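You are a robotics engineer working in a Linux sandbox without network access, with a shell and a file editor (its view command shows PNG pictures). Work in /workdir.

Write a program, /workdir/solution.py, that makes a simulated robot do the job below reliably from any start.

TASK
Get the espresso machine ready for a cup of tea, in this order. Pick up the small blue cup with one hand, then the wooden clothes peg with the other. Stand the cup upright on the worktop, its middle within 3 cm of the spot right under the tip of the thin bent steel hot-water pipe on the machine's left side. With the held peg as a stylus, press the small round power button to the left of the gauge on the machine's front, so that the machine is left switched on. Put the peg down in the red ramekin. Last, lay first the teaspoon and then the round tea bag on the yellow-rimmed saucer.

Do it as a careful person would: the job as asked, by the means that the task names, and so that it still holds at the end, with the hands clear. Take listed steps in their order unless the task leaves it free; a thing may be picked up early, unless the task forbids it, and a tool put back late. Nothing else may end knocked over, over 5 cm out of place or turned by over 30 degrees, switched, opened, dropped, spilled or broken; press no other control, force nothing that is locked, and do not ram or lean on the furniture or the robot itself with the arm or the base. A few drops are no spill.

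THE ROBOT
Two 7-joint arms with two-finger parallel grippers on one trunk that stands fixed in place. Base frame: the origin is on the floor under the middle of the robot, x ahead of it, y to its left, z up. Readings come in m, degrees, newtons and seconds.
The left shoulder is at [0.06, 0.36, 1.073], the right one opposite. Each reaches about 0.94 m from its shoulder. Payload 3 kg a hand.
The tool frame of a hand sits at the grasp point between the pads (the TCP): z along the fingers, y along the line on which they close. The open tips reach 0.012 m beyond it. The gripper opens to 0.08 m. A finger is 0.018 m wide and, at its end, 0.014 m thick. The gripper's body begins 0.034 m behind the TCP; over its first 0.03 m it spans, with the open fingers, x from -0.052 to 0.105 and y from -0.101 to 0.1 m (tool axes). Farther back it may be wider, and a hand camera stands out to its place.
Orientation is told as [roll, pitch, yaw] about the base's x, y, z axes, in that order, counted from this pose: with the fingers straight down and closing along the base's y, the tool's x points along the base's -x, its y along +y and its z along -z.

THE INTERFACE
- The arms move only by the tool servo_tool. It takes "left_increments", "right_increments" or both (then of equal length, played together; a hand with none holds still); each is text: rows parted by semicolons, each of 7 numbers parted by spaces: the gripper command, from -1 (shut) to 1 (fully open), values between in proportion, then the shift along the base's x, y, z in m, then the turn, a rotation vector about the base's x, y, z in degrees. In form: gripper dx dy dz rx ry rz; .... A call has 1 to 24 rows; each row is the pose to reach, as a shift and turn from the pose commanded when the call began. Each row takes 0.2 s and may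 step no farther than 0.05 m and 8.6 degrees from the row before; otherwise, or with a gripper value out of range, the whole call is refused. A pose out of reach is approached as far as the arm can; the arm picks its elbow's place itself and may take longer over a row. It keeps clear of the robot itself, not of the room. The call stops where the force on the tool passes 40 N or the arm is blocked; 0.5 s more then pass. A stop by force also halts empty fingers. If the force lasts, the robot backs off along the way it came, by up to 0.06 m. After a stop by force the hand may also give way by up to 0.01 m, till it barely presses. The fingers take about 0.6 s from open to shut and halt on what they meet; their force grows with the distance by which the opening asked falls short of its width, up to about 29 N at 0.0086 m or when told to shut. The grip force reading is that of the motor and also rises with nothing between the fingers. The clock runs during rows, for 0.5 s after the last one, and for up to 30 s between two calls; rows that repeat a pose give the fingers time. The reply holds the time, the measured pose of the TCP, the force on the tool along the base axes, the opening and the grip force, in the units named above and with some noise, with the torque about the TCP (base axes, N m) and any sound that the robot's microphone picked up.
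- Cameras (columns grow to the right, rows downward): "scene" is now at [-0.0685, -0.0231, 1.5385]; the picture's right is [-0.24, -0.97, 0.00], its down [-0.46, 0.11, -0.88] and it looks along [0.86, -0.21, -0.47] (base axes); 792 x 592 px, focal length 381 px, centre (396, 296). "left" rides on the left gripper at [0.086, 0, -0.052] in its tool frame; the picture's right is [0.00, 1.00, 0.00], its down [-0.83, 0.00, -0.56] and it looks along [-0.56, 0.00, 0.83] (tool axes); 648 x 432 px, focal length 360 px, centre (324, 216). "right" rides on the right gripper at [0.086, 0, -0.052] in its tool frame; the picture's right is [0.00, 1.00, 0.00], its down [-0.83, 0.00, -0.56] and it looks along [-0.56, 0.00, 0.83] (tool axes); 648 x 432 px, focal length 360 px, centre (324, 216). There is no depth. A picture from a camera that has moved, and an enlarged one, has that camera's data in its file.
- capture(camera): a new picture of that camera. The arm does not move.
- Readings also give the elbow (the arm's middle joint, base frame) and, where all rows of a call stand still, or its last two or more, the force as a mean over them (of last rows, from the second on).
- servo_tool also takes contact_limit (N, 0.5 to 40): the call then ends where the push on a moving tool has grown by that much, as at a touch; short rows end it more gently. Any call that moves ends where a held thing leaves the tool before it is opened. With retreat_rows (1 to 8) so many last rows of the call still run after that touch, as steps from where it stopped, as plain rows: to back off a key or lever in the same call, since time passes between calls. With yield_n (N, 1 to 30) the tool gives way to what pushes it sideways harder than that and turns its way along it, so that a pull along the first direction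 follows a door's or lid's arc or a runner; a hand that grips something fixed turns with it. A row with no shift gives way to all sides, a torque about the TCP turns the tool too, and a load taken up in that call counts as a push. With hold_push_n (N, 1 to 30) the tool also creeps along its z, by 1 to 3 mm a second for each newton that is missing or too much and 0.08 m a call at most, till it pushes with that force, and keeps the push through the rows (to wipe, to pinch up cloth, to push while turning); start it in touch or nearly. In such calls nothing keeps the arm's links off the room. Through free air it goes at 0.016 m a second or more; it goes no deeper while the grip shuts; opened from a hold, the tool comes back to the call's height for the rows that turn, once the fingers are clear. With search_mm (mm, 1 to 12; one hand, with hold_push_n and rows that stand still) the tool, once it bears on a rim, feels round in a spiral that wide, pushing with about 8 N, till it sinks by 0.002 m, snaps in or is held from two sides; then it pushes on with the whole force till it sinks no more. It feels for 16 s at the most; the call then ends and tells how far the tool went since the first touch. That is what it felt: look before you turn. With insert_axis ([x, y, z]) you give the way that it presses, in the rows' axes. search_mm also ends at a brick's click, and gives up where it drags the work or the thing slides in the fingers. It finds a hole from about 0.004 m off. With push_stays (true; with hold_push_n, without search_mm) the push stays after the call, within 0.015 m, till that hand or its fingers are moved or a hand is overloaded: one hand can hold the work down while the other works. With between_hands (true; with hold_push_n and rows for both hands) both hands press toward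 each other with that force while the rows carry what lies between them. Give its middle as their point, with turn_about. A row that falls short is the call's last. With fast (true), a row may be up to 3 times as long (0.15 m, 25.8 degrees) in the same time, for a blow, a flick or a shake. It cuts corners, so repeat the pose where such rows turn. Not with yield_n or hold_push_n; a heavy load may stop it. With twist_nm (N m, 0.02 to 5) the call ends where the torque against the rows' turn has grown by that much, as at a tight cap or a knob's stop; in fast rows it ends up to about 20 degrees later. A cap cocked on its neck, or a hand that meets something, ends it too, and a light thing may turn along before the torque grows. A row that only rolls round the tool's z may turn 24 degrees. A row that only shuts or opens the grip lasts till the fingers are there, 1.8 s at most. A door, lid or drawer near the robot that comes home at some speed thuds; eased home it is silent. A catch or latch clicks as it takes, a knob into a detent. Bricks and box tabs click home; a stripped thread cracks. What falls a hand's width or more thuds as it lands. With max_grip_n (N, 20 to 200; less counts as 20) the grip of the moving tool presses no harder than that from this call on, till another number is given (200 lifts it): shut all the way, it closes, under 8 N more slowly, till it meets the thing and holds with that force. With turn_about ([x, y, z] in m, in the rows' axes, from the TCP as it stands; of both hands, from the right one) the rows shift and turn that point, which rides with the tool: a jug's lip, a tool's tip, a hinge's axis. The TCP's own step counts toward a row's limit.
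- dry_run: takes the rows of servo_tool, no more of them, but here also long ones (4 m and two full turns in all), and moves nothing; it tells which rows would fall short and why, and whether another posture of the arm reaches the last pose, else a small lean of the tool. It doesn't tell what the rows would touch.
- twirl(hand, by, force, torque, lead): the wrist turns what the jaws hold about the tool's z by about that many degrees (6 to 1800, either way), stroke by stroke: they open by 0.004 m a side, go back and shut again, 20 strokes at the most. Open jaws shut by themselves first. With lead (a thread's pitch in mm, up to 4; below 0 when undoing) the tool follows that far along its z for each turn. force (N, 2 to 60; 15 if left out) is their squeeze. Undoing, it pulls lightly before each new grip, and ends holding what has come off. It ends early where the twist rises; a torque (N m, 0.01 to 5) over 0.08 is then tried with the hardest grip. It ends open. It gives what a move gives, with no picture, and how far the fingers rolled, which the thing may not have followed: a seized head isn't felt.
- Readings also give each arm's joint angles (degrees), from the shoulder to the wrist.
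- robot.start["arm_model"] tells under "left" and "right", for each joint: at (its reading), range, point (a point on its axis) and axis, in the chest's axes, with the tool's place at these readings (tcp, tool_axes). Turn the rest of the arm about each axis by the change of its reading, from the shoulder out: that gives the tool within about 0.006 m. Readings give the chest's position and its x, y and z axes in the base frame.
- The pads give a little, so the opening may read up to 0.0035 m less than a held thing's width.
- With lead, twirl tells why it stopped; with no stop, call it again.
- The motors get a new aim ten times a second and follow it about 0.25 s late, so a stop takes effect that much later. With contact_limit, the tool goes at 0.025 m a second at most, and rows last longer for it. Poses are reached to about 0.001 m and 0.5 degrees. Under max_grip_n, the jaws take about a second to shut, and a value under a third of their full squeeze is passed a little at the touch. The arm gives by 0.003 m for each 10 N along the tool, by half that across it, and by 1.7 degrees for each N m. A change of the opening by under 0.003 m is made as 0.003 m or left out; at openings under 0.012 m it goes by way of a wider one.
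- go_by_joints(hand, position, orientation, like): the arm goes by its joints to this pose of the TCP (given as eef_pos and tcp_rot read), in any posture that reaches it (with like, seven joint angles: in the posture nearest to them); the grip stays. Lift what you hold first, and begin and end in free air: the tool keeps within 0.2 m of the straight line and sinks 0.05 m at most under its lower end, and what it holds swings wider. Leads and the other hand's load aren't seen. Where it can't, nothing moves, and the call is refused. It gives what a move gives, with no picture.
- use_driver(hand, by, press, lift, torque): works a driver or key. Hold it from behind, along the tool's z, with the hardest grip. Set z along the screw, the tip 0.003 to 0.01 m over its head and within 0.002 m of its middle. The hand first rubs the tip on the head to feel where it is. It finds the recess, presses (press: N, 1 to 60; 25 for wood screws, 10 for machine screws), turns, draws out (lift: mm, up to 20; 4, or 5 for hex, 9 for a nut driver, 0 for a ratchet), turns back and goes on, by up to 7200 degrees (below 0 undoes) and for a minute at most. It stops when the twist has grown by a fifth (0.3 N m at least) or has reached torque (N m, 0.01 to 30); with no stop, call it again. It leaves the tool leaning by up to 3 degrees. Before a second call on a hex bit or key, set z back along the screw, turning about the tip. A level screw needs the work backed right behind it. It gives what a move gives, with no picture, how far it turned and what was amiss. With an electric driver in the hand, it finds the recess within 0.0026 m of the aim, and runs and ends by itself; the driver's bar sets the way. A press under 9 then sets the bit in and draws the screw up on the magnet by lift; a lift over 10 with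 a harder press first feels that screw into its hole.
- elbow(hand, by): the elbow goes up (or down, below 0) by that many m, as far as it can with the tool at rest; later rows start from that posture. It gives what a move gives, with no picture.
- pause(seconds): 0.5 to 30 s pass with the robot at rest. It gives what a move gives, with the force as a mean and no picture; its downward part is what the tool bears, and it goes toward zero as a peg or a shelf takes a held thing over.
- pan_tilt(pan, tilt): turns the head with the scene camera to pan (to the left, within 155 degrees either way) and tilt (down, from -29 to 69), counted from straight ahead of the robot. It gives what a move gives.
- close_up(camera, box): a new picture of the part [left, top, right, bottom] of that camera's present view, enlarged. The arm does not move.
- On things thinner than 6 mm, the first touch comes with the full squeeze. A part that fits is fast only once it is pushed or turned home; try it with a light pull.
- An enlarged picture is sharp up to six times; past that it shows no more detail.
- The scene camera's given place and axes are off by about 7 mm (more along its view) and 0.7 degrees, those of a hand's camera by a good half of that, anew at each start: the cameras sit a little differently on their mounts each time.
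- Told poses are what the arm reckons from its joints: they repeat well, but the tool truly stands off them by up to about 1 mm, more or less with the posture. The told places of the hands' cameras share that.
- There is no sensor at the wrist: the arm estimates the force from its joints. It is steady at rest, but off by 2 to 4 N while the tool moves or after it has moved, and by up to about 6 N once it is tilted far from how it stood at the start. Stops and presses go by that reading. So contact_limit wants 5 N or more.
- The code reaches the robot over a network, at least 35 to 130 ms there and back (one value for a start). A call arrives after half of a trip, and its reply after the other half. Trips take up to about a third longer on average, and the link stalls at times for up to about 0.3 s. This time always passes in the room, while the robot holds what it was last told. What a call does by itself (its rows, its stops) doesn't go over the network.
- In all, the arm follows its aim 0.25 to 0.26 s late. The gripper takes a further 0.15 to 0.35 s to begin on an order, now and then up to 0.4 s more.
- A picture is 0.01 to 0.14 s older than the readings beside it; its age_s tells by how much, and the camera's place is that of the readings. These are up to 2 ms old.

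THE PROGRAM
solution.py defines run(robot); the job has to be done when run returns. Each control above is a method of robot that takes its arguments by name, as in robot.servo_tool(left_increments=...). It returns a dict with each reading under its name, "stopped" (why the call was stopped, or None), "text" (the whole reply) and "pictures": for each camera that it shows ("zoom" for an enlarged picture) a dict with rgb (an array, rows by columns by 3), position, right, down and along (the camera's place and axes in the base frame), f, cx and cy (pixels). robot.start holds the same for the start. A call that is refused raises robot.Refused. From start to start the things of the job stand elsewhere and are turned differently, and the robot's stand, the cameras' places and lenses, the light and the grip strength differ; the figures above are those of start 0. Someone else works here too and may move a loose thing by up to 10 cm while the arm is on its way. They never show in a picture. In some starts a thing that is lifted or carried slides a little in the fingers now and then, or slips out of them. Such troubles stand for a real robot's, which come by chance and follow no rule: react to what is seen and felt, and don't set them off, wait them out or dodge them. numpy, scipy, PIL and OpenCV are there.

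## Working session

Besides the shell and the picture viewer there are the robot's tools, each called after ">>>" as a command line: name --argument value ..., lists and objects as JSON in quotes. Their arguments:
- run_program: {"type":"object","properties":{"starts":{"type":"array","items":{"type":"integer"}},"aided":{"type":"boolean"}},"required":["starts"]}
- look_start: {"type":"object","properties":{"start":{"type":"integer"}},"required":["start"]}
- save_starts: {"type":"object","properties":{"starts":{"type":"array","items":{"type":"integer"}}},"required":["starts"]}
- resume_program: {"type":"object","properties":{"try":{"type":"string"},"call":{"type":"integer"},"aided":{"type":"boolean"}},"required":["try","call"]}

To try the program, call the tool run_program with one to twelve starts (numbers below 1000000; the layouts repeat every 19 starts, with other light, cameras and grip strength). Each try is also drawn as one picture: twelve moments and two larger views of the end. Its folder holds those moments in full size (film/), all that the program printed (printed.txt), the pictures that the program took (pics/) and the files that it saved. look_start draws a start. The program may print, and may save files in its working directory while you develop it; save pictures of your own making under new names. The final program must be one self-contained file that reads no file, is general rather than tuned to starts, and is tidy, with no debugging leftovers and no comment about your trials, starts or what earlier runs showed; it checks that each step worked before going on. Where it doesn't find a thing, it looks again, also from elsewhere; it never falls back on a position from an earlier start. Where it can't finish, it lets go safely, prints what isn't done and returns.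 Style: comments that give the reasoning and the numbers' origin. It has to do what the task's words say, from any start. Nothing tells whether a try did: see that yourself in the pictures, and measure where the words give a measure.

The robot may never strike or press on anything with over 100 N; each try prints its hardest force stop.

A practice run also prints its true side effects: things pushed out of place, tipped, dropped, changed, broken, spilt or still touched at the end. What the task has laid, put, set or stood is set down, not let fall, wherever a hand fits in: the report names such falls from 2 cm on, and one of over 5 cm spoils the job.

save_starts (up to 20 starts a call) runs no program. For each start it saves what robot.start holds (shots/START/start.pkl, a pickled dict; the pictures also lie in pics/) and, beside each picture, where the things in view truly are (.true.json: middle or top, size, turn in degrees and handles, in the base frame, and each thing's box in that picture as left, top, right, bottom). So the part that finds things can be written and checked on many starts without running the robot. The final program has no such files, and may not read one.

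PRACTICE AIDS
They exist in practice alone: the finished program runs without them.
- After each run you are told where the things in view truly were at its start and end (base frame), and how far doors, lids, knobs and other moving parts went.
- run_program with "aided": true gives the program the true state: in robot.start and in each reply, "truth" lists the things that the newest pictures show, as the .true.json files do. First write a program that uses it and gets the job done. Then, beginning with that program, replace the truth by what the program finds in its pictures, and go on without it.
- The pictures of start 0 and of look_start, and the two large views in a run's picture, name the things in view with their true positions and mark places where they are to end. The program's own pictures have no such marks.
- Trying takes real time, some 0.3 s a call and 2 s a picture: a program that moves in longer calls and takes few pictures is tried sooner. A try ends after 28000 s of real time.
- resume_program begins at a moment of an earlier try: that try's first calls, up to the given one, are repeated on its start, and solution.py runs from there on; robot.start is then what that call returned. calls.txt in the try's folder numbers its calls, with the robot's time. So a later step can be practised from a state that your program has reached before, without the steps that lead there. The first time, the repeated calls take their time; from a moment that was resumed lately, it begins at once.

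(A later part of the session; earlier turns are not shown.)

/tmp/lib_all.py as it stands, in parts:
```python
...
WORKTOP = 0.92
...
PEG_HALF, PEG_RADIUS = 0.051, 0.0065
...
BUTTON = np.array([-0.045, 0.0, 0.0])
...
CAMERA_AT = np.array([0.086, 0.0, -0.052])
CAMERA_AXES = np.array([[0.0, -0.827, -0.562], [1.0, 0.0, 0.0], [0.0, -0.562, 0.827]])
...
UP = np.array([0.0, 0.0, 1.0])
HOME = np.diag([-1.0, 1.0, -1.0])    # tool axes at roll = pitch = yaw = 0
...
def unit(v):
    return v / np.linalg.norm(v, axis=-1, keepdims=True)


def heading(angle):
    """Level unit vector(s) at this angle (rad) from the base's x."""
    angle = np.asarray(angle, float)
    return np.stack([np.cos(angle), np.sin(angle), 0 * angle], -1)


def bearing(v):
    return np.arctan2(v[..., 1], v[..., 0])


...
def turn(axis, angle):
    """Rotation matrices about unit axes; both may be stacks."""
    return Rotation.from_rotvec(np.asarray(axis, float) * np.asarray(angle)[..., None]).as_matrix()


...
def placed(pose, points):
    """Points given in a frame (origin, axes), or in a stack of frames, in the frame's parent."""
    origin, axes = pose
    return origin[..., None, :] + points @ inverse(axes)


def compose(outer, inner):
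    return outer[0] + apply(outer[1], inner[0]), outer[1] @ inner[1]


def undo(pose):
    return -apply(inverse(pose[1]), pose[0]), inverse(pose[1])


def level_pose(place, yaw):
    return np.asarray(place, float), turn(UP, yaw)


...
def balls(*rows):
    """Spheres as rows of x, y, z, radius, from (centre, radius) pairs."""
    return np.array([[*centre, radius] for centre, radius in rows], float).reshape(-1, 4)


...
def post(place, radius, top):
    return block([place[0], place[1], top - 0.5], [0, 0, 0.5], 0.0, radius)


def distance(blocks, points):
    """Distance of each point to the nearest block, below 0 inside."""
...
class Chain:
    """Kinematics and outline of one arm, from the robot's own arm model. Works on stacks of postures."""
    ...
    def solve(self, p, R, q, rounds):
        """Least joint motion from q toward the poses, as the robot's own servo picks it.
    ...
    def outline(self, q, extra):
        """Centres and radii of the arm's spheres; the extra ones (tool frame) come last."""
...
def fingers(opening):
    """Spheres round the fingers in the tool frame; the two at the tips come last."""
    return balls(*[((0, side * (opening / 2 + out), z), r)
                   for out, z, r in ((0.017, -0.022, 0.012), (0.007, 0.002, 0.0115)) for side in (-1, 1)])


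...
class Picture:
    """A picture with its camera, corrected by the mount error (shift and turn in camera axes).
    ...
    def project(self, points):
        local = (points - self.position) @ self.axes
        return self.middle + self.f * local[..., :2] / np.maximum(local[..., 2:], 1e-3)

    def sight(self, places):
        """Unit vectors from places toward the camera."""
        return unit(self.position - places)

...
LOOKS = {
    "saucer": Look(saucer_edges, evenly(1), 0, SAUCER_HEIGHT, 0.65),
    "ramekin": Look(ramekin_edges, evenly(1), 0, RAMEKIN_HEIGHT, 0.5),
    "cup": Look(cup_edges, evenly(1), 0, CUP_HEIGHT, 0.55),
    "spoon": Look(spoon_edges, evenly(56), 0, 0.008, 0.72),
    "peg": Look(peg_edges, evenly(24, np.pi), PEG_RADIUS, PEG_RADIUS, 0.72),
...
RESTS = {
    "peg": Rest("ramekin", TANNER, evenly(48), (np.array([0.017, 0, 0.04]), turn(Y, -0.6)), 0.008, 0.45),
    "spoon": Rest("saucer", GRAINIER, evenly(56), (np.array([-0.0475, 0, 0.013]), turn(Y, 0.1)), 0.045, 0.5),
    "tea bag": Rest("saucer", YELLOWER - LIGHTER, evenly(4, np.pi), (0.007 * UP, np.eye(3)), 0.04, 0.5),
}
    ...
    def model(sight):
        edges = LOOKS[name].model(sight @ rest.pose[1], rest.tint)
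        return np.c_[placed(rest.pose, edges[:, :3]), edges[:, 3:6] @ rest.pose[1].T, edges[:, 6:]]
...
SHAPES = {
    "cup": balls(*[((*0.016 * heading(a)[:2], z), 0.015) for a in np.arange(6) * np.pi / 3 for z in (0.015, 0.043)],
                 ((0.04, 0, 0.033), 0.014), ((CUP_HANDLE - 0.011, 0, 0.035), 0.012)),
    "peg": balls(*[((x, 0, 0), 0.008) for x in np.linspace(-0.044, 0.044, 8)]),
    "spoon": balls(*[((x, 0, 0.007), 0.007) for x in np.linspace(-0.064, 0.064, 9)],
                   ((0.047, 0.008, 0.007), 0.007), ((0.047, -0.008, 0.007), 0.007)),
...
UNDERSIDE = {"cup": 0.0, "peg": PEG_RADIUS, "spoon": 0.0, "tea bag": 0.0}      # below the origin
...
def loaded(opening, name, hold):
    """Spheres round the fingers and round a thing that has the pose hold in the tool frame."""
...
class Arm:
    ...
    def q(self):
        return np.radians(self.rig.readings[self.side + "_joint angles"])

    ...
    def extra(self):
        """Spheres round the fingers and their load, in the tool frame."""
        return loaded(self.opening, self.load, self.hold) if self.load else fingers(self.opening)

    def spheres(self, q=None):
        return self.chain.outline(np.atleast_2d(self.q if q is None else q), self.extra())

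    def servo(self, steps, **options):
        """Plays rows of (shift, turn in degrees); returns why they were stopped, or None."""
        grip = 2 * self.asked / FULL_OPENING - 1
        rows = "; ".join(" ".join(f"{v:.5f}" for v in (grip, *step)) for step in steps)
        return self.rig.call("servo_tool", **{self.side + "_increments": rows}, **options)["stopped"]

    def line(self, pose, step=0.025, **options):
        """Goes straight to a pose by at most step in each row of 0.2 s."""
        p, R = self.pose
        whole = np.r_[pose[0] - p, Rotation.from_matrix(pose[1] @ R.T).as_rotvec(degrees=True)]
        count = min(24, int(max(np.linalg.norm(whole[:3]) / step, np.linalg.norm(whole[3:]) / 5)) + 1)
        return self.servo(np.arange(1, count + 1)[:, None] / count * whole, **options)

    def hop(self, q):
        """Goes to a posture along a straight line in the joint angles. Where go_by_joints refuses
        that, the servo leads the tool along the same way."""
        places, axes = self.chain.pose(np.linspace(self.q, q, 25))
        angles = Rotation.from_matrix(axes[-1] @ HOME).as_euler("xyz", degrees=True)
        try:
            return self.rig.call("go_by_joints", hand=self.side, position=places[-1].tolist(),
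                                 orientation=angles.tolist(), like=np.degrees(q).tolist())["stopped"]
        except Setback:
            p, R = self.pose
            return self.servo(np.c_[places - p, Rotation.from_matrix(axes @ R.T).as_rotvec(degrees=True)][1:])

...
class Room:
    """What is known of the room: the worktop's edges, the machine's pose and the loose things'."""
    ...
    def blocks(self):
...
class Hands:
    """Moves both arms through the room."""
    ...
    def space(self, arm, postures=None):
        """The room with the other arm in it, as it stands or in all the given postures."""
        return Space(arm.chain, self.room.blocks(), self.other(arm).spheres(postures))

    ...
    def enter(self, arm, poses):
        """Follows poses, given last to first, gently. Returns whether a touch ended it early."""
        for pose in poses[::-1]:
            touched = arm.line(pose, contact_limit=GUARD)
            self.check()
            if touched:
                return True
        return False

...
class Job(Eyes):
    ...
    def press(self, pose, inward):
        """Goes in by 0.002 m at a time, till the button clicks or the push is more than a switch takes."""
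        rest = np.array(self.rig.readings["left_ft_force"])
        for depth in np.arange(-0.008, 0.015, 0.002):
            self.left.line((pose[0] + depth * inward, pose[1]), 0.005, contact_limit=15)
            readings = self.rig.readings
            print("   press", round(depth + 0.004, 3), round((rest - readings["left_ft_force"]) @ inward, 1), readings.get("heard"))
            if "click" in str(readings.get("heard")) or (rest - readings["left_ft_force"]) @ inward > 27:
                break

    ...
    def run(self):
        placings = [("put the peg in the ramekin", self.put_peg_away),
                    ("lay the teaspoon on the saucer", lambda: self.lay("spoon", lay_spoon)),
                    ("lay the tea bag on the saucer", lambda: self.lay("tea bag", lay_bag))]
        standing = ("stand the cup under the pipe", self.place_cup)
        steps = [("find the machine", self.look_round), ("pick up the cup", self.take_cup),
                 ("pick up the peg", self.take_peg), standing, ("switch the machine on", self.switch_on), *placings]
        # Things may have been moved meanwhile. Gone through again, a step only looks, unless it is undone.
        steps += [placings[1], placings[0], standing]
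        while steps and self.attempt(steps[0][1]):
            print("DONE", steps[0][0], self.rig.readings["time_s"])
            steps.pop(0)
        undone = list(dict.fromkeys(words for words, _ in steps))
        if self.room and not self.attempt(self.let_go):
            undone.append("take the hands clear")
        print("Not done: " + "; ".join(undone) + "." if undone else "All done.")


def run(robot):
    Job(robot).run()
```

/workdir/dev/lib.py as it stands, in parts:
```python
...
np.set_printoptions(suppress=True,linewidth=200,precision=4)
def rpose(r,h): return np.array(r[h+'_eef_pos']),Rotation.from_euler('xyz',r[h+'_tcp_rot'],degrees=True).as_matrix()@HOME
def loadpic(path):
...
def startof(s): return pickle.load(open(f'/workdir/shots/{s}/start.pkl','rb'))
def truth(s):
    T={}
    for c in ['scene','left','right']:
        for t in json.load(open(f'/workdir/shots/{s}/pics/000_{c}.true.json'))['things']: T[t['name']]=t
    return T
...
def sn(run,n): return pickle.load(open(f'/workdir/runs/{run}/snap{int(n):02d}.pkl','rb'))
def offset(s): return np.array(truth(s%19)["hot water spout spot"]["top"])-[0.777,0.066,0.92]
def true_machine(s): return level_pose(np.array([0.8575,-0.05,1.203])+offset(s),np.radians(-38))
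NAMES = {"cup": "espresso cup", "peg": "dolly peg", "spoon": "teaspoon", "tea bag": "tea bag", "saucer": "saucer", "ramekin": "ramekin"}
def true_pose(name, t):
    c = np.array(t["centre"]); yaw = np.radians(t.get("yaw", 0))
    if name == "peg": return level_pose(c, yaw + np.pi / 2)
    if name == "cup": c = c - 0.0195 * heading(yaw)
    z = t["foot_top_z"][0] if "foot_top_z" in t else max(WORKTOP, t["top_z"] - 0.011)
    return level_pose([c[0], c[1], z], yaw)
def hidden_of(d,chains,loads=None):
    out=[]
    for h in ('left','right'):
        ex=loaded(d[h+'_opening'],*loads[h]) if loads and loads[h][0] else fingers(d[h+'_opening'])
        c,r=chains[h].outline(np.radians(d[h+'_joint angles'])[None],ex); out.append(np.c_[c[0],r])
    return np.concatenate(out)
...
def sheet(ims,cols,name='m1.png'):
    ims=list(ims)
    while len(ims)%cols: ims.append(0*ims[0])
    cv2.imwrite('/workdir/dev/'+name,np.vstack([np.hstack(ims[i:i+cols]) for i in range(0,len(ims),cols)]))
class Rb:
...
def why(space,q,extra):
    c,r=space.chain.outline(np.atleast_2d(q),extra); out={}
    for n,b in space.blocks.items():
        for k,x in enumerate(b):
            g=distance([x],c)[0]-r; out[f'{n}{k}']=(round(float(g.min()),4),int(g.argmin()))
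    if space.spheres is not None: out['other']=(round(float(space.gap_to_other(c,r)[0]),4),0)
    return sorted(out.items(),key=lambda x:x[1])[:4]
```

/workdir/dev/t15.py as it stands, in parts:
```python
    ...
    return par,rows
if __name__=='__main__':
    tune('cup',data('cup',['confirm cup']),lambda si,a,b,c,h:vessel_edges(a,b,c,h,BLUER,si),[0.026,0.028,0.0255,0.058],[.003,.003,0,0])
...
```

View /workdir/runs/010_start1/film.png

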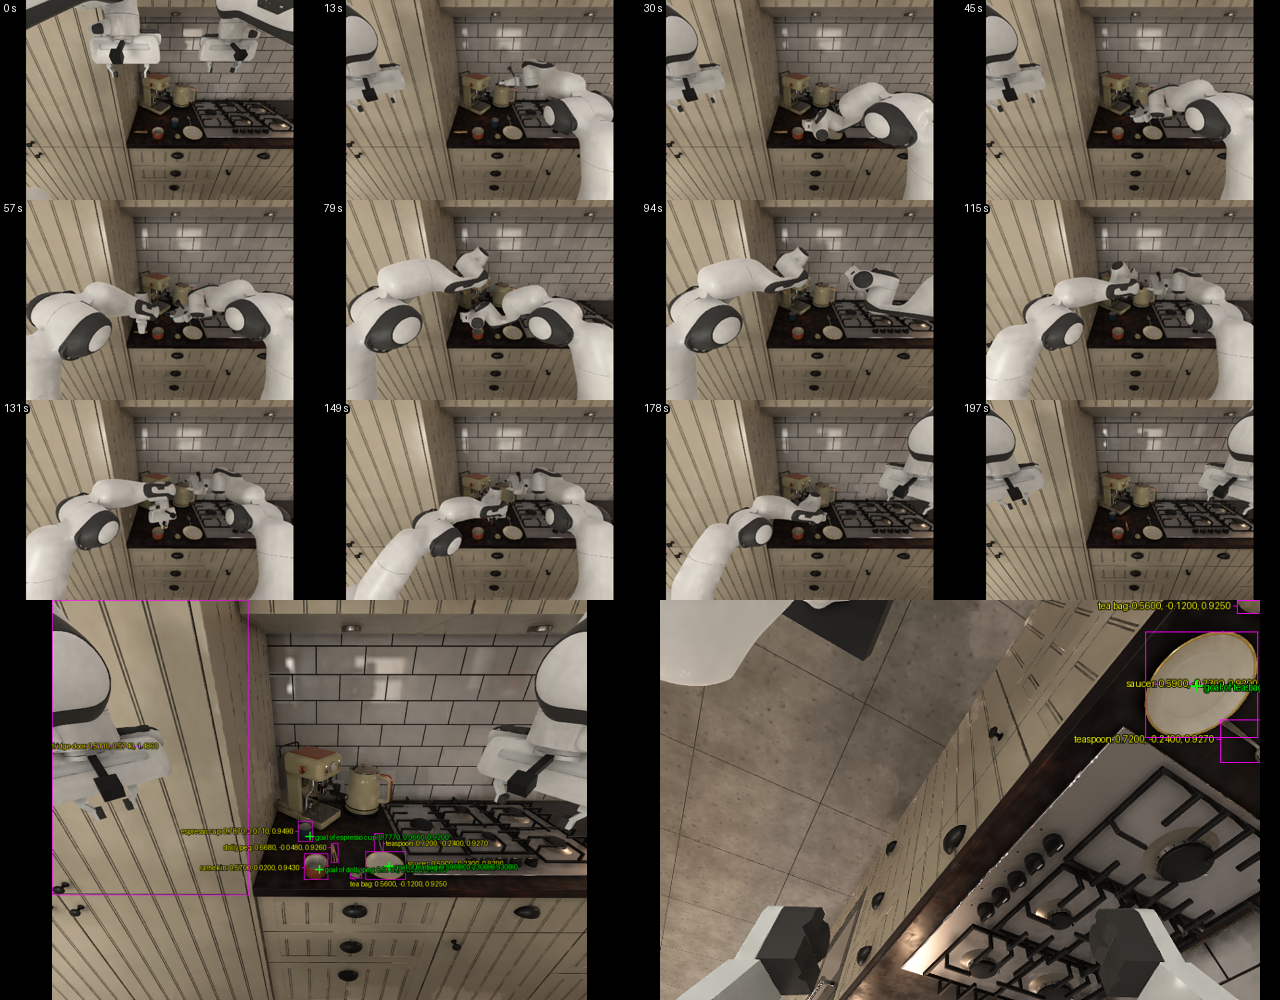

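```bash
cd /workdir/dev; cat > fake.py <<'E'
# kinematic stand-in for the robot, with ideal detectors.  python3 fake.py [-v] [-d] seed layouts...
import sys,io,contextlib,os
os.environ['OMP_NUM_THREADS']='1'; os.environ['OPENBLAS_NUM_THREADS']='1'
import lib
from lib import *
WIDTH={'cup':0.058,'peg':0.013,'spoon':0.005,'tea bag':0.004}
class Fake:
    class Refused(Exception): pass
    def __init__(s,n,seed,disturb):
        s.start=st=startof(n); T=truth(n); s.n=n; s.off=offset(n); s.rng=np.random.default_rng(seed*100+n)
        s.things={k:true_pose(k,T[v]) for k,v in NAMES.items()}; s.machine=true_machine(n); s.held={}; s.inside=set(); s.on=False; s.pushed=False
        s.ch={h:Chain(st,h) for h in('left','right')}
        s.q={h:np.radians(st[h+'_joint angles']) for h in s.ch}; s.op={h:0.08 for h in s.ch}; s.t=0; s.hops=0; s.least=(1,)
        s.move_at=s.rng.integers(3,50) if disturb else -1; s.slip_at=s.rng.integers(8,60) if disturb else 1e9; s.disturb=disturb
    def room(s):
        r=Room(0.495+s.off[0],0.23+s.off[1],-0.318+s.off[1]); r.machine=s.machine; r.things={k:v for k,v in s.things.items() if k not in [x[0] for x in s.held.values()]}; return r
    def free(s,name,pose):
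        r=s.room(); r.things.pop(name,None); B=[b for k,v in r.blocks().items() if k!='worktop' for b in v]+[post(r.spot,0.03,1)]
        rad={'cup':0.03,'saucer':0.07,'ramekin':0.042}.get(name)
        S=balls(((0,0,0.01),rad)) if rad else SHAPES[name]
        c=placed(pose,S[:,:3]); B2=np.array(B); B2[[i for i,b in enumerate(B) if b[2]+b[5]<0.99],5]+=0.1
        return (distance(B2,c)-S[:,3]).min()>0.004 and (c[:,0]-S[:,3]).min()>r.front+0.005 and c[:,0].max()<r.front+0.32
    def shove(s,name,origin,reach,spin):
        for k in range(300):
            p=origin+s.rng.uniform(0.3,1)*(reach+k*0.0003)*heading(s.rng.uniform(-4,4)); p[2]=WORKTOP+UNDERSIDE.get(name,0)
            pose=level_pose(p,bearing(s.things[name][1][:,0])+spin*s.rng.uniform(-1,1))
            if s.free(name,pose): print('  ## now',name,(p-origin).round(3),p.round(3)); s.things[name]=pose; return
    def reply(s,heard=None):
        r=dict(stopped=None,text='',time_s=round(s.t,1),heard=heard)
        for h in s.ch:
            p,R=s.ch[h].pose(s.q[h]); r[h+'_eef_pos']=p; r[h+'_tcp_rot']=Rotation.from_matrix(R@HOME).as_euler('xyz',degrees=True); r[h+'_joint angles']=np.degrees(s.q[h]); r[h+'_opening']=s.op[h]; r[h+'_ft_force']=[0,0,0]
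            if h in s.held: s.things[s.held[h][0]]=compose((p,R),s.held[h][1])
        return r
    def sweep(s,h,qs):
        r=s.room(); ex=loaded(s.op[h],*s.held[h]) if h in s.held else fingers(s.op[h]); c,rad=s.ch[h].outline(qs,ex)
        for k,b in r.blocks().items():
            g=(distance(b,c)-rad).min()
            if g<s.least[0]: s.least=(round(float(g),4),k,h,round(s.t))
    def go_by_joints(s,hand,position,orientation,like):
        s.sweep(hand,np.linspace(s.q[hand],np.radians(like),30))
        s.t+=0.8+np.abs(np.array(like)-np.degrees(s.q[hand])).max()/38; s.q[hand]=np.radians(like); s.hops+=1; r=s.reply()
        if s.hops==s.move_at:
            names=[k for k in s.room().things if k not in s.inside and not (k=='cup' and s.on) and not any(RESTS[x].holder==k for x in s.inside)]
            if names: k=s.rng.choice(names); print('  ## moved',k); s.shove(k,s.things[k][0],0.1,0.3)
        if s.hops>=s.slip_at and hand in s.held and s.held[hand][0]!='cup':
            k=s.held.pop(hand)[0]; print('  ## slipped',k); s.shove(k,s.things[k][0],0.04,1.5); s.op[hand]=0; s.slip_at=1e9; r=s.reply(); r['stopped']='the held thing left the tool'
        return r
    def servo_tool(s,**k):
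        heard=None
        for h in s.ch:
            if h+'_increments' in k:
                rows=np.array([r.split() for r in k[h+'_increments'].split(';')],float); p,R=s.ch[h].pose(s.q[h]); q=s.q[h][None]
                st=np.diff(np.r_[np.zeros((1,7)),rows],axis=0)
                if len(rows)>24 or np.linalg.norm(st[:,1:4],axis=1).max()>0.05 or np.linalg.norm(st[:,4:],axis=1).max()>8.6: raise s.Refused('rows')
                for r in rows: q,m=s.ch[h].solve((p+r[1:4])[None],(turn(np.radians(r[4:]),1.0)@R)[None],q,5); s.t+=0.2+('contact_limit' in k)*0.6
                if m[0]>0.002: print('   SHORT',m)
                s.q[h]=q[0]; o=(rows[-1,0]+1)*0.04; s.t+=0.5; pose=s.ch[h].pose(s.q[h]); s.reply()
                if o<0.001 and h not in s.held and s.op[h]>0.001:
                    s.op[h]=0
                    for n in WIDTH:
                        if np.linalg.norm(placed(s.things[n],SHAPES[n][:,:3])-pose[0],axis=1).min()<0.022: s.held[h]=(n,compose(undo(pose),s.things[n])); s.op[h]=WIDTH[n]; s.inside.discard(n); break
                elif o>0.001:
                    s.op[h]=o
                    if h in s.held:
                        n=s.held.pop(h)[0]; p=s.things[n][0]
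                        if n in RESTS and np.linalg.norm((p-s.things[RESTS[n].holder][0])[:2])<0.04: s.inside.add(n)
                        else: s.things[n]=level_pose([*p[:2],WORKTOP+UNDERSIDE[n]],bearing(s.things[n][1][:,0]))
                if s.held.get(h,[0])[0]=='peg':
                    tips=placed(undo(s.machine),placed(s.things['peg'],np.array([X,-X])*PEG_HALF))-BUTTON
                    now=any(t[1]>0.001 and np.hypot(t[0],t[2])<0.01 for t in tips)
                    if now and not s.pushed: s.on=not s.on; heard='click'
                    s.pushed=now
        return s.reply(heard)
    def pan_tilt(s,**k): return s.reply()
    def capture(s,camera):
        p,R=s.ch[camera].pose(s.q[camera]); A=R@CAMERA_AXES; s.t+=0.1
        return dict(pictures={camera:dict(rgb=None,position=p+R@CAMERA_AT,right=A[:,0],down=A[:,1],along=A[:,2],f=360,cx=324,cy=216)})
def shown(P,pts):
    px=P.project(pts); ok=(px>0).all(1)&(px<[648,432]).all(1)&((pts-P.position)@P.axes[:,2]>0.02)
    if len(P.hidden):
        d=unit(pts-P.position); c=P.hidden[:,:3]-P.position; keep=c@P.axes[:,2]>P.hidden[:,3]+0.01; c=c[keep]
        ok&=~((np.linalg.norm(np.cross(d[:,None],c),axis=-1)<P.hidden[keep,3])).any(1)
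    return ok.mean()
def f_spot(P,model,places,yaws,rise=0,count=8):
    if model is panel_edges: return (0.9,W.machine) if shown(P,placed(W.machine,model(UP)[:,:3]))>0.6 else (0,None)
    n=[k for k,l in LOOKS.items() if l.model is model][0]; pose=W.things[n]
    if not len(places) or n in W.inside or n in [x[0] for x in W.held.values()] or np.linalg.norm(places-pose[0],axis=1).min()>0.008: return 0,None
    return min(1,1.5*shown(P,placed(pose,model(P.sight(pose[0])@pose[1])[:,:3])))*0.92,(pose[0]+W.rng.normal(0,0.001,3)*[1,1,0],pose[1])
lib.spot_thing=f_spot
lib.spot_resting=lambda P,n,m: W.things[n] if n in W.inside and shown(P,placed(W.things[n],SHAPES[n][:,:3]))>0.5 else None
lib.handle_pose=lambda P,place:(place,W.things['cup'][1]) if P.sight(place)[2]>0.6 else None
lib.peg_hold=lambda P,tool,hold: W.held['left'][1]
lib.lamp_glow=lambda P,m: 1 if W.on else -1
lib.border=lambda pics,first,last,out,offs: 0.485+W.off[0] if out[0] else 0.23+W.off[1] if out[1]>0 else -0.325+W.off[1]
lib.calibrate=lambda pads,panels=(),machine=(0,0,0):(np.zeros(6),W.machine)
class J(Job):
    def plan(self,arm,space,propose,bounds,purpose,**o):
        plan=super().plan(arm,space,propose,bounds,purpose,**o); print('  plan',arm.side,purpose,plan.choice.round(2),plan.poses[0][0].round(2),np.degrees(plan.postures[0]).round()); return plan
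def one(n,seed,disturb,verbose=False):
    global W
    W=Fake(n,seed,disturb); t=time.process_time(); out=io.StringIO()
    with contextlib.redirect_stdout(out):
        j=J(W); j.rng=np.random.default_rng(seed)
        try: j.run()
        except Exception:
            import traceback; print('CRASH',traceback.format_exc())
    txt=out.getvalue(); open(f'/tmp/fake_{n}_{seed}.txt','w').write(txt)
    ok=W.on and len(W.inside)==3 and np.linalg.norm((W.things['cup'][0]-W.room().spot)[:2])<0.025 and 'All done' in txt
    notes=[l.replace('Setback: ','').replace('the ','') for l in txt.splitlines() if l.startswith(('Setback','Not done','CRASH','  ## m','  ## s')) or 'SHORT' in l]
    import collections
    print(txt if verbose else '',n,seed,'ok' if ok else 'FAIL','t',round(W.t),'cpu',round(time.process_time()-t),W.least if W.least[0]<0.002 else '',' | '.join(f'{k}'+(f' x{v}' if v>1 else '') for k,v in collections.Counter(notes).items()),flush=True)
if __name__=='__main__':
    a=[x for x in sys.argv[1:] if x[0]!='-']
    for n in a[1:]: one(int(n),int(a[0]),'-d' in sys.argv,'-v' in sys.argv)
E
cat > fk.sh <<'E'
#!/bin/sh
# fk.sh seed [-d]
cd /workdir/dev; python3 fake.py $2 $1 0 2 4 6 8 10 12 14 16 18 > /tmp/fa.txt 2>&1 & (sleep 1; python3 fake.py $2 $1 1 3 5 7 9 11 13 15 17 > /tmp/fb.txt 2>&1); wait; cat /tmp/fa.txt /tmp/fb.txt | sort -n
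E
chmod +x fk.sh; ./fk.sh 0
```

```text
 0 0 ok t 168 cpu 18  
 1 0 FAIL t 111 cpu 95  right arm finds no way to take spoon. x8 | Not done: lay teaspoon on saucer; lay tea bag on saucer; put peg in ramekin; stand cup under pipe.
 2 0 ok t 173 cpu 23 (-0.0101, 'fittings', 'left', 0) right arm finds no free way.
 3 0 ok t 176 cpu 19 (-0.007, 'fittings', 'left', 0) 
 4 0 ok t 176 cpu 27  left arm finds no free way.
 5 0 ok t 172 cpu 19  
 6 0 ok t 175 cpu 20  right arm finds no free way.
 7 0 ok t 172 cpu 18 (-0.0034, 'fittings', 'left', 0) 
 8 0 ok t 159 cpu 18  
 9 0 ok t 161 cpu 16  
 10 0 ok t 156 cpu 19  
 11 0 FAIL t 105 cpu 86  right arm finds no way to take spoon. x8 | Not done: lay teaspoon on saucer; lay tea bag on saucer; put peg in ramekin; stand cup under pipe.
 12 0 ok t 187 cpu 26 (-0.0374, 'fittings', 'left', 0) left arm finds no free way.
 13 0 FAIL t 114 cpu 86  right arm finds no way to take spoon. x8 | Not done: lay teaspoon on saucer; lay tea bag on saucer; put peg in ramekin; stand cup under pipe.
 14 0 ok t 200 cpu 27  right arm finds no free way. x2
 15 0 ok t 162 cpu 19  
 16 0 ok t 152 cpu 17  
 17 0 ok t 171 cpu 17  
 18 0 ok t 174 cpu 23  
```

```bash
cd /workdir/dev; cat > t28.py <<'E'
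from lib import *
for s in range(19):
    e=Hands(Rb(s)); off=offset(s); r=e.room=Room(0.495+off[0],0.23+off[1],-0.318+off[1]); r.machine=true_machine(s); T=truth(s)
    P={n:true_pose(n,T[NAMES[n]]) for n in NAMES}
    sp=placed(P['spoon'],np.linspace(-0.07,0.07,29)[:,None]*X); d=np.linalg.norm((sp-P['saucer'][0])[:,:2],axis=1)
    print(s,off[:2].round(2),why(e.space(e.left),e.left.q,e.left.extra())[0],why(e.space(e.right),e.right.q,e.right.extra())[0],'spoon-saucer %.3f at %d'%(d.min()-0.07,d.argmin()),*[f"{n[:3]}{(P[n][0]-off)[:2].round(2)}{np.degrees(bearing(P[n][1][:,0])):.0f}" for n in P])
E
python3 t28.py
```

```text
0 [0. 0.] ('fittings5', (0.0616, 9)) ('fittings5', (0.094, 4)) spoon-saucer 0.065 at 15 cup[ 0.63 -0.1 ]0 peg[0.62 0.16]-140 spo[ 0.72 -0.22]96 tea[ 0.56 -0.12]0 sau[ 0.59 -0.23]0 ram[0.65 0.01]-2
1 [0. 0.] ('fittings5', (0.0636, 9)) ('fittings5', (0.0939, 4)) spoon-saucer -0.009 at 0 cup[ 0.68 -0.11]0 peg[0.6  0.15]90 spo[ 0.72 -0.24]0 tea[ 0.56 -0.12]0 sau[ 0.59 -0.23]0 ram[0.57 0.02]0
2 [0.   0.05] ('fittings0', (-0.0101, 49)) ('other', (0.1022, 0)) spoon-saucer 0.027 at 0 cup[ 0.66 -0.01]0 peg[0.71 0.16]-67 spo[ 0.75 -0.22]26 tea[ 0.56 -0.12]0 sau[ 0.59 -0.23]0 ram[0.53 0.15]-85
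3 [0.05 0.05] ('fittings0', (-0.007, 49)) ('fittings5', (0.1012, 4)) spoon-saucer 0.085 at 28 cup[0.67 0.02]0 peg[0.7  0.13]122 spo[ 0.78 -0.23]-126 tea[ 0.56 -0.12]0 sau[ 0.59 -0.23]0 ram[0.53 0.11]104
4 [ 0.1  -0.05] ('fittings0', (0.0453, 49)) ('other', (0.0715, 0)) spoon-saucer 0.048 at 28 cup[ 0.66 -0.11]0 peg[0.66 0.12]-58 spo[ 0.77 -0.22]158 tea[ 0.56 -0.12]0 sau[ 0.59 -0.23]0 ram[ 0.57 -0.02]105
5 [0.1 0. ] ('fittings5', (0.0584, 9)) ('fittings5', (0.0906, 4)) spoon-saucer 0.035 at 28 cup[ 0.75 -0.16]0 peg[0.68 0.08]87 spo[ 0.76 -0.22]175 tea[ 0.56 -0.12]0 sau[ 0.59 -0.23]0 ram[ 0.58 -0.02]164
6 [0.05 0.05] ('other', (0.0609, 0)) ('other', (0.0609, 0)) spoon-saucer 0.022 at 0 cup[ 0.7  -0.17]0 peg[0.67 0.09]-127 spo[ 0.75 -0.26]-15 tea[ 0.56 -0.12]0 sau[ 0.59 -0.23]0 ram[ 0.56 -0.01]79
7 [0. 0.] ('fittings0', (-0.0034, 49)) ('fittings5', (0.1095, 4)) spoon-saucer 0.113 at 10 cup[ 0.66 -0.11]0 peg[0.66 0.1 ]120 spo[ 0.77 -0.25]78 tea[ 0.56 -0.12]0 sau[ 0.59 -0.23]0 ram[0.53 0.1 ]-107
8 [0.  0.1] ('fittings0', (0.0445, 24)) ('other', (0.0659, 0)) spoon-saucer 0.137 at 22 cup[ 0.65 -0.04]0 peg[0.65 0.11]-31 spo[ 0.76 -0.23]105 tea[ 0.56 -0.12]0 sau[ 0.55 -0.25]-82 ram[0.53 0.06]96
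9 [0.05 0.05] ('fittings0', (0.0341, 49)) ('fittings5', (0.0922, 4)) spoon-saucer 0.042 at 28 cup[ 0.72 -0.27]0 peg[0.68 0.17]-107 spo[ 0.77 -0.19]-176 tea[ 0.56 -0.12]0 sau[ 0.59 -0.23]0 ram[0.52 0.1 ]87
10 [0.05 0.  ] ('other', (0.0619, 0)) ('other', (0.0609, 0)) spoon-saucer 0.034 at 0 cup[ 0.65 -0.07]0 peg[0.63 0.12]107 spo[ 0.75 -0.22]33 tea[ 0.56 -0.12]0 sau[ 0.59 -0.23]0 ram[0.54 0.01]17
11 [0.05 0.05] ('fittings0', (0.0317, 49)) ('fittings5', (0.101, 4)) spoon-saucer -0.009 at 0 cup[ 0.68 -0.11]0 peg[0.6  0.15]90 spo[ 0.72 -0.24]0 tea[ 0.56 -0.12]0 sau[ 0.59 -0.23]0 ram[0.57 0.02]0
12 [ 0.05 -0.05] ('fittings0', (-0.0374, 49)) ('fittings5', (0.0934, 4)) spoon-saucer 0.096 at 8 cup[ 0.64 -0.12]0 peg[0.65 0.13]140 spo[ 0.76 -0.22]84 tea[ 0.56 -0.12]0 sau[ 0.59 -0.23]0 ram[0.6  0.01]-176
13 [0.05 0.05] ('fittings0', (0.014, 49)) ('fittings5', (0.0993, 4)) spoon-saucer -0.009 at 0 cup[ 0.65 -0.11]0 peg[0.68 0.11]57 spo[ 0.72 -0.24]0 tea[ 0.56 -0.12]0 sau[ 0.59 -0.23]0 ram[0.55 0.12]-44
14 [0.05 0.05] ('fittings0', (0.0461, 49)) ('fittings5', (0.1001, 4)) spoon-saucer 0.040 at 0 cup[ 0.64 -0.11]0 peg[0.67 0.08]43 spo[ 0.71 -0.2 ]35 tea[ 0.56 -0.12]0 sau[ 0.55 -0.26]9 ram[0.57 0.16]82
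15 [0.  0.1] ('fittings0', (0.0116, 49)) ('fittings5', (0.0624, 9)) spoon-saucer 0.032 at 28 cup[ 0.66 -0.01]0 peg[0.69 0.13]-148 spo[ 0.75 -0.18]-145 tea[ 0.56 -0.12]0 sau[ 0.59 -0.23]0 ram[0.55 0.07]-112
16 [0. 0.] ('fittings0', (0.0569, 49)) ('fittings5', (0.0926, 4)) spoon-saucer 0.049 at 28 cup[ 0.71 -0.15]0 peg[0.64 0.12]134 spo[ 0.77 -0.29]177 tea[ 0.56 -0.12]0 sau[ 0.59 -0.23]0 ram[ 0.65 -0.04]-33
17 [0. 0.] ('fittings0', (0.0084, 24)) ('fittings5', (0.1149, 4)) spoon-saucer 0.030 at 28 cup[ 0.73 -0.28]0 peg[0.62 0.16]124 spo[ 0.76 -0.22]-172 tea[ 0.56 -0.12]0 sau[ 0.59 -0.23]0 ram[ 0.64 -0.08]144
18 [ 0.05 -0.05] ('fittings0', (0.073, 49)) ('fittings5', (0.099, 4)) spoon-saucer 0.114 at 14 cup[ 0.64 -0.08]0 peg[0.59 0.16]-67 spo[ 0.74 -0.22]98 tea[ 0.56 -0.12]0 sau[ 0.56 -0.25]-174 ram[0.54 0.03]20
```

```bash
cd /workdir/dev; cat > t29.py <<'E'
from lib import *
ims=[]
for s in (12,2):
    e=Hands(Rb(s)); d=startof(s); P=Picture(d['pictures']['scene'],np.zeros(6)); im=(255*(P.rgb[...,::-1]/255.)**0.7).astype(np.uint8).copy()
    off=offset(s); print(s,e.left.pose[0],d['left_tcp_rot'],off)
    for a in e.arms:
        c,r=a.spheres(); print(c[0,45:],r[45:])
        for i in range(17,len(r)):
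            px=P.project(c[0,i][None])[0]; cv2.circle(im,tuple(px.astype(int)),int(P.f*r[i]/((c[0,i]-P.position)@P.axes[:,2])),(0,0,255) if i==49 else (0,255,0),1)
    a,b=P.project(np.array([[0.495+off[0],0.23+off[1],0.92],[0.495+off[0],0.23+off[1],1.8]])).astype(int); cv2.line(im,tuple(a),tuple(b),(255,0,0),1)
    ims.append(cv2.resize(im[:330,100:600],None,fx=1.6,fy=1.6)); ims.append(cv2.resize(d['pictures']['left']['rgb'][...,::-1],(800,528)))
sheet(ims,2)
E
python3 t29.py
```

```text
12 [0.5012 0.16   1.3621] [0.0, 0.0, 0.0] [ 0.05 -0.05  0.  ]
[[0.4114 0.1597 1.4275]
 [0.4464 0.1597 1.4465]
 [0.5014 0.1597 1.4965]
 [0.5015 0.0897 1.4794]
 [0.5474 0.2058 1.4945]
 [0.5014 0.1028 1.3834]
 [0.5013 0.2168 1.3835]
 [0.5014 0.1128 1.3594]
 [0.5012 0.2068 1.3595]] [0.024  0.014  0.05   0.022  0.035  0.012  0.012  0.0115 0.0115]
[[ 0.3383 -0.2282  1.4604]
 [ 0.3732 -0.2283  1.4795]
 [ 0.4282 -0.2284  1.5296]
 [ 0.4283 -0.1584  1.5126]
 [ 0.4741 -0.2745  1.5276]
 [ 0.4282 -0.2854  1.4166]
 [ 0.4285 -0.1714  1.4166]
 [ 0.4283 -0.2754  1.3926]
 [ 0.4285 -0.1814  1.3926]] [0.024  0.014  0.05   0.022  0.035  0.012  0.012  0.0115 0.0115]
2 [0.4366 0.2116 1.3945] [0.0, 0.0, 0.0] [0.   0.05 0.  ]
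[[0.3466 0.2122 1.4609]
 [0.3816 0.2123 1.48  ]
 [0.4366 0.2124 1.53  ]
 [0.4367 0.1424 1.5131]
 [0.4825 0.2585 1.5281]
 [0.4368 0.1554 1.417 ]
 [0.4366 0.2694 1.417 ]
 [0.4368 0.1654 1.393 ]
 [0.4366 0.2594 1.393 ]] [0.024  0.014  0.05   0.022  0.035  0.012  0.012  0.0115 0.0115]
[[ 0.305  -0.1115  1.4853]
 [ 0.34   -0.1115  1.5043]
 [ 0.3951 -0.1115  1.5543]
 [ 0.3951 -0.0415  1.5372]
 [ 0.4411 -0.1575  1.5523]
 [ 0.395  -0.1685  1.4413]
 [ 0.395  -0.0545  1.4412]
 [ 0.395  -0.1586  1.4173]
 [ 0.395  -0.0646  1.4172]] [0.024  0.014  0.05   0.022  0.035  0.012  0.012  0.0115 0.0115]
```

View /workdir/dev/m1.png

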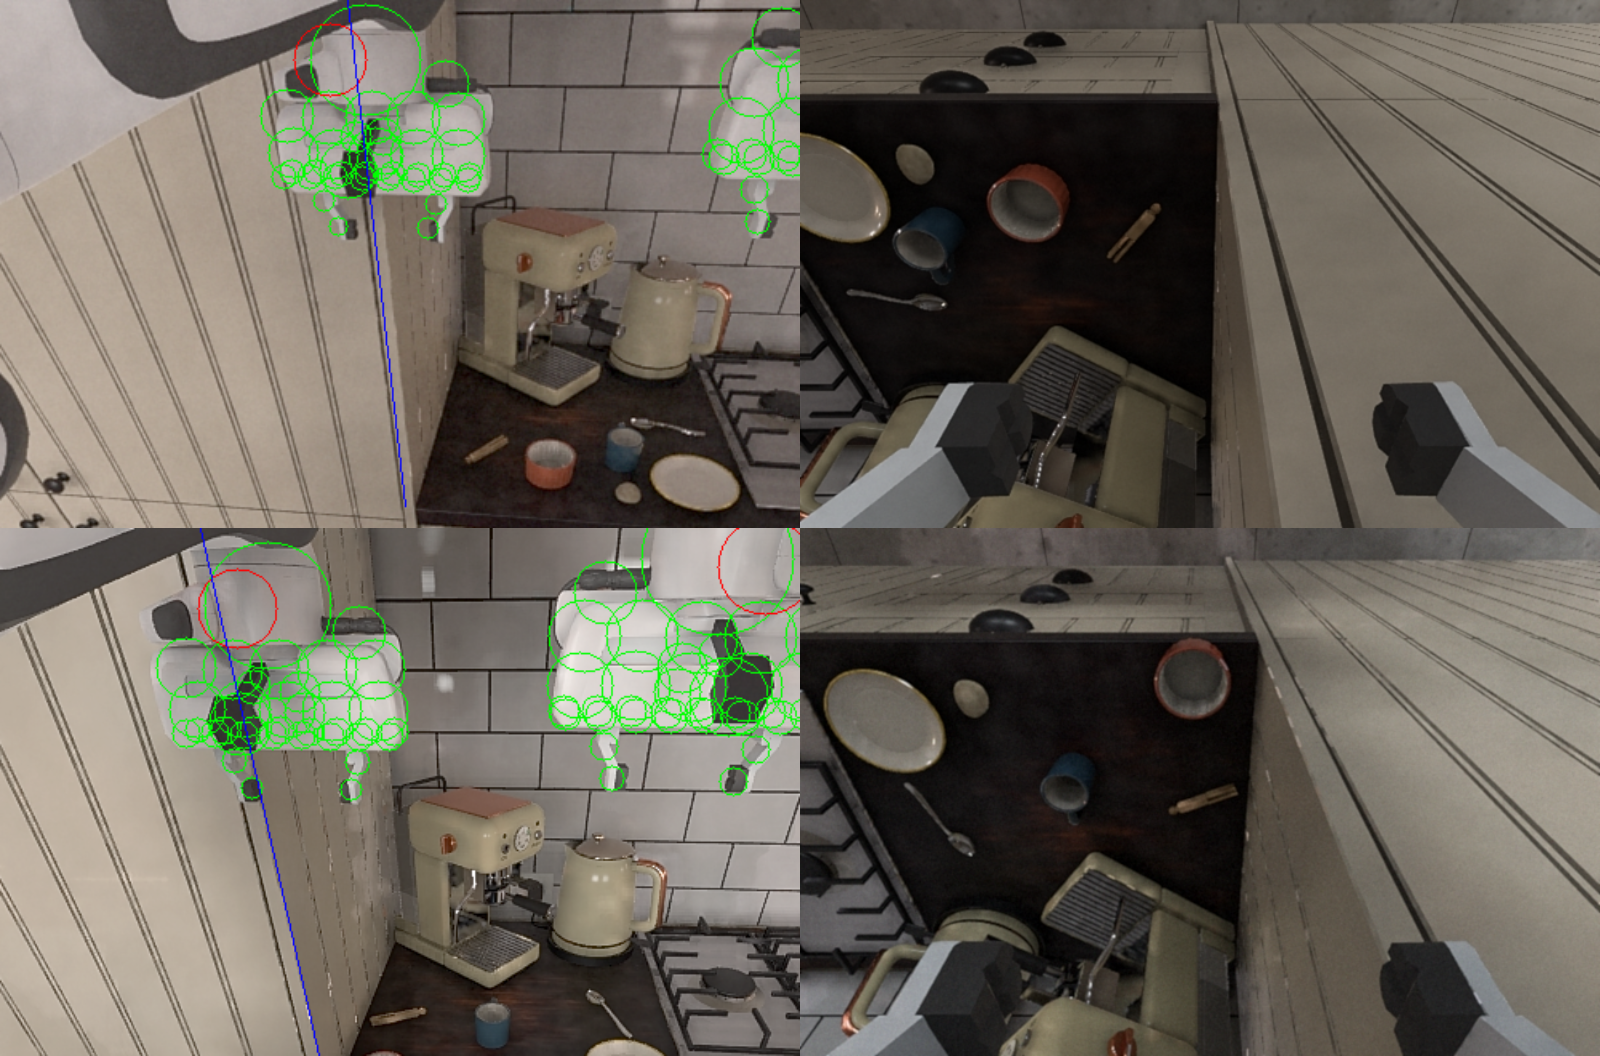

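```bash
cd /workdir/dev; cat > t30.py <<'E'
from lib import *
ims=[]
for run,n in [('008_start2',18),('008_start4',13),('008_start28',18),('008_start16',12),('010_start3',10),('010_start5',10)]:
    s=int(run.split('start')[1]); e=Hands(Rb(s)); d=sn(run,n); e.rig.readings=d['readings']; P=Picture(d['shot'],np.zeros(6)); im=(255*(P.rgb[...,::-1]/255.)**0.7).astype(np.uint8).copy()
    for pt,col in (((-0.046,0.046,-0.133),(0,0,255)),((0.046,0.046,-0.133),(0,255,0))):
        c=placed(e.left.pose,np.array([pt]))[0]; cv2.circle(im,tuple(P.project(c[None])[0].astype(int)),int(abs(P.f*0.035/((c-P.position)@P.axes[:,2]))),col,2)
    ims.append(im)
sheet(ims,2)
E
python3 t30.py
```

```text
(no output)
```

View /workdir/dev/m1.png

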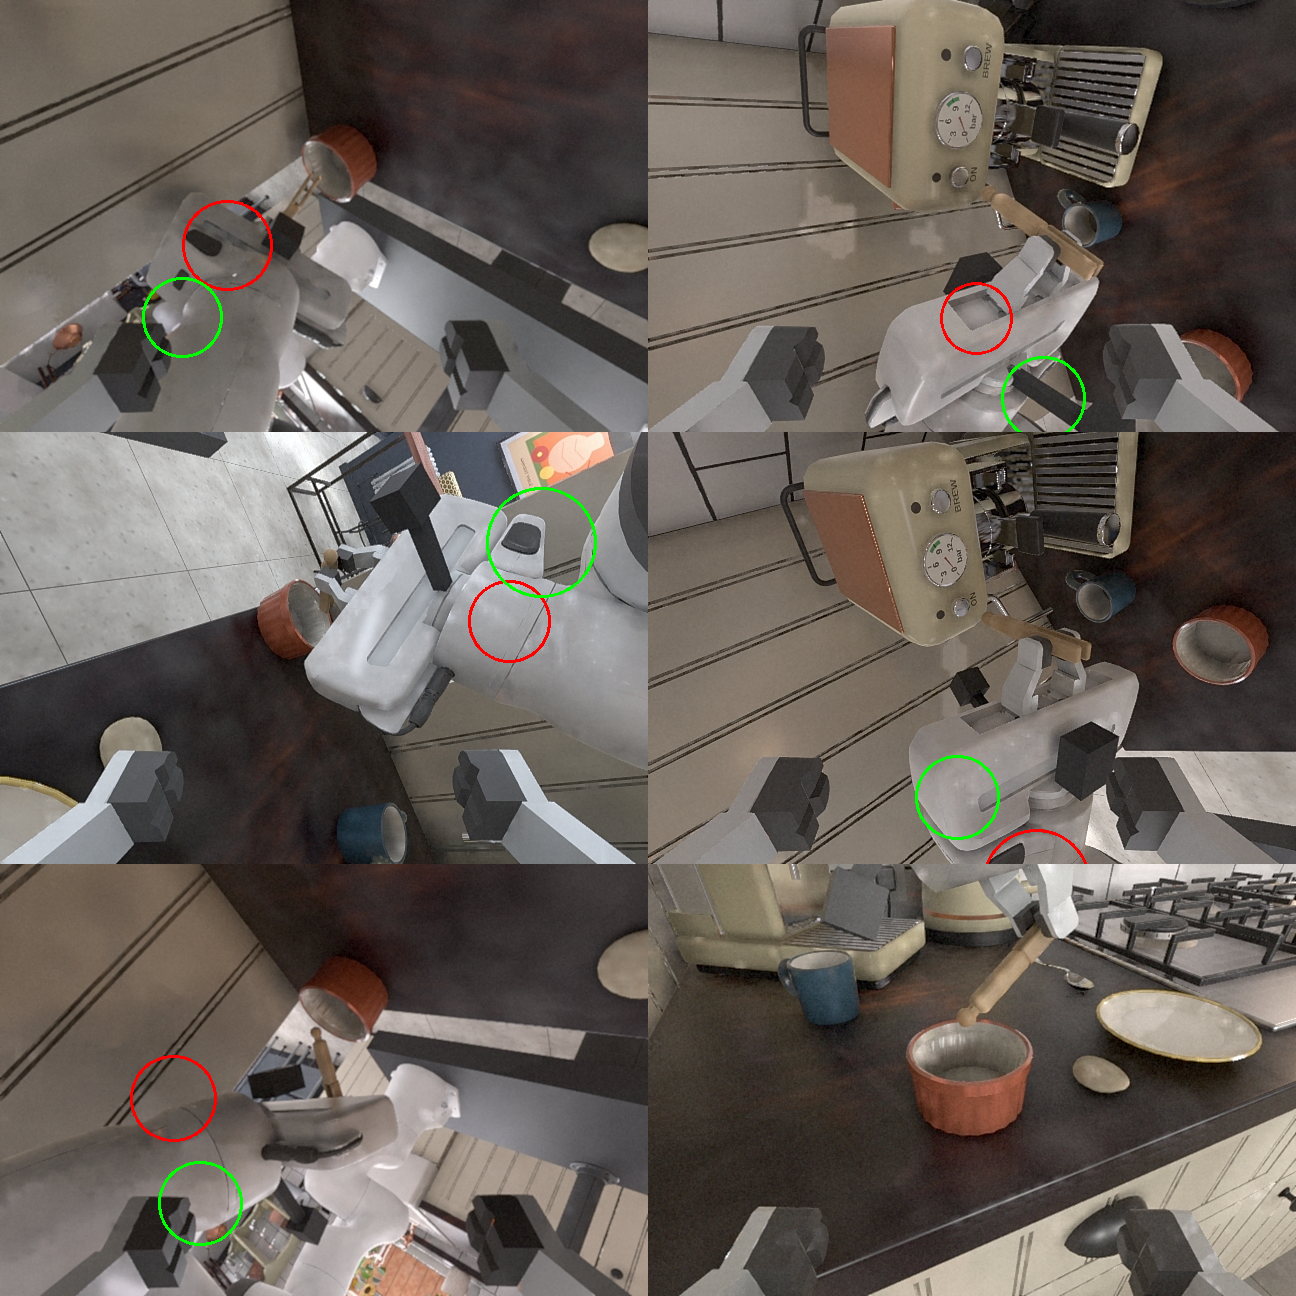

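```bash
cd /workdir/dev; cat > t30.py <<'E'
from lib import *
ims=[]
def mark(P,im,pose,m):
    for pt,r in (((0,-0.068*m,-0.128),0.026),((-0.014,-0.045*m,-0.131),0.025),((0.014,-0.045*m,-0.131),0.025),((0,0.07*m,-0.118),0.022)):
        c=placed(pose,np.array([pt]))[0]; cv2.circle(im,tuple(P.project(c[None])[0].astype(int)),int(abs(P.f*r/((c-P.position)@P.axes[:,2]))),(0,255,0) if r>0.023 else (255,0,0),1)
for run,n in [('008_start2',18),('008_start4',13),('008_start28',18),('008_start16',12)]:
    s=int(run.split('start')[1]); e=Hands(Rb(s)); d=sn(run,n); e.rig.readings=d['readings']; P=Picture(d['shot'],np.zeros(6)); im=(255*(P.rgb[...,::-1]/255.)**0.7).astype(np.uint8).copy()
    mark(P,im,e.left.pose,-1); ims.append(im)
for s in (2,8):
    e=Hands(Rb(s)); d=startof(s); P=Picture(d['pictures']['scene'],np.zeros(6)); im=(255*(P.rgb[...,::-1]/255.)**0.7).astype(np.uint8).copy()
    mark(P,im,e.left.pose,-1); mark(P,im,e.right.pose,1); ims.append(im[:432,120:768])
sheet(ims,2)
E
python3 t30.py
```

```text
(no output)
```

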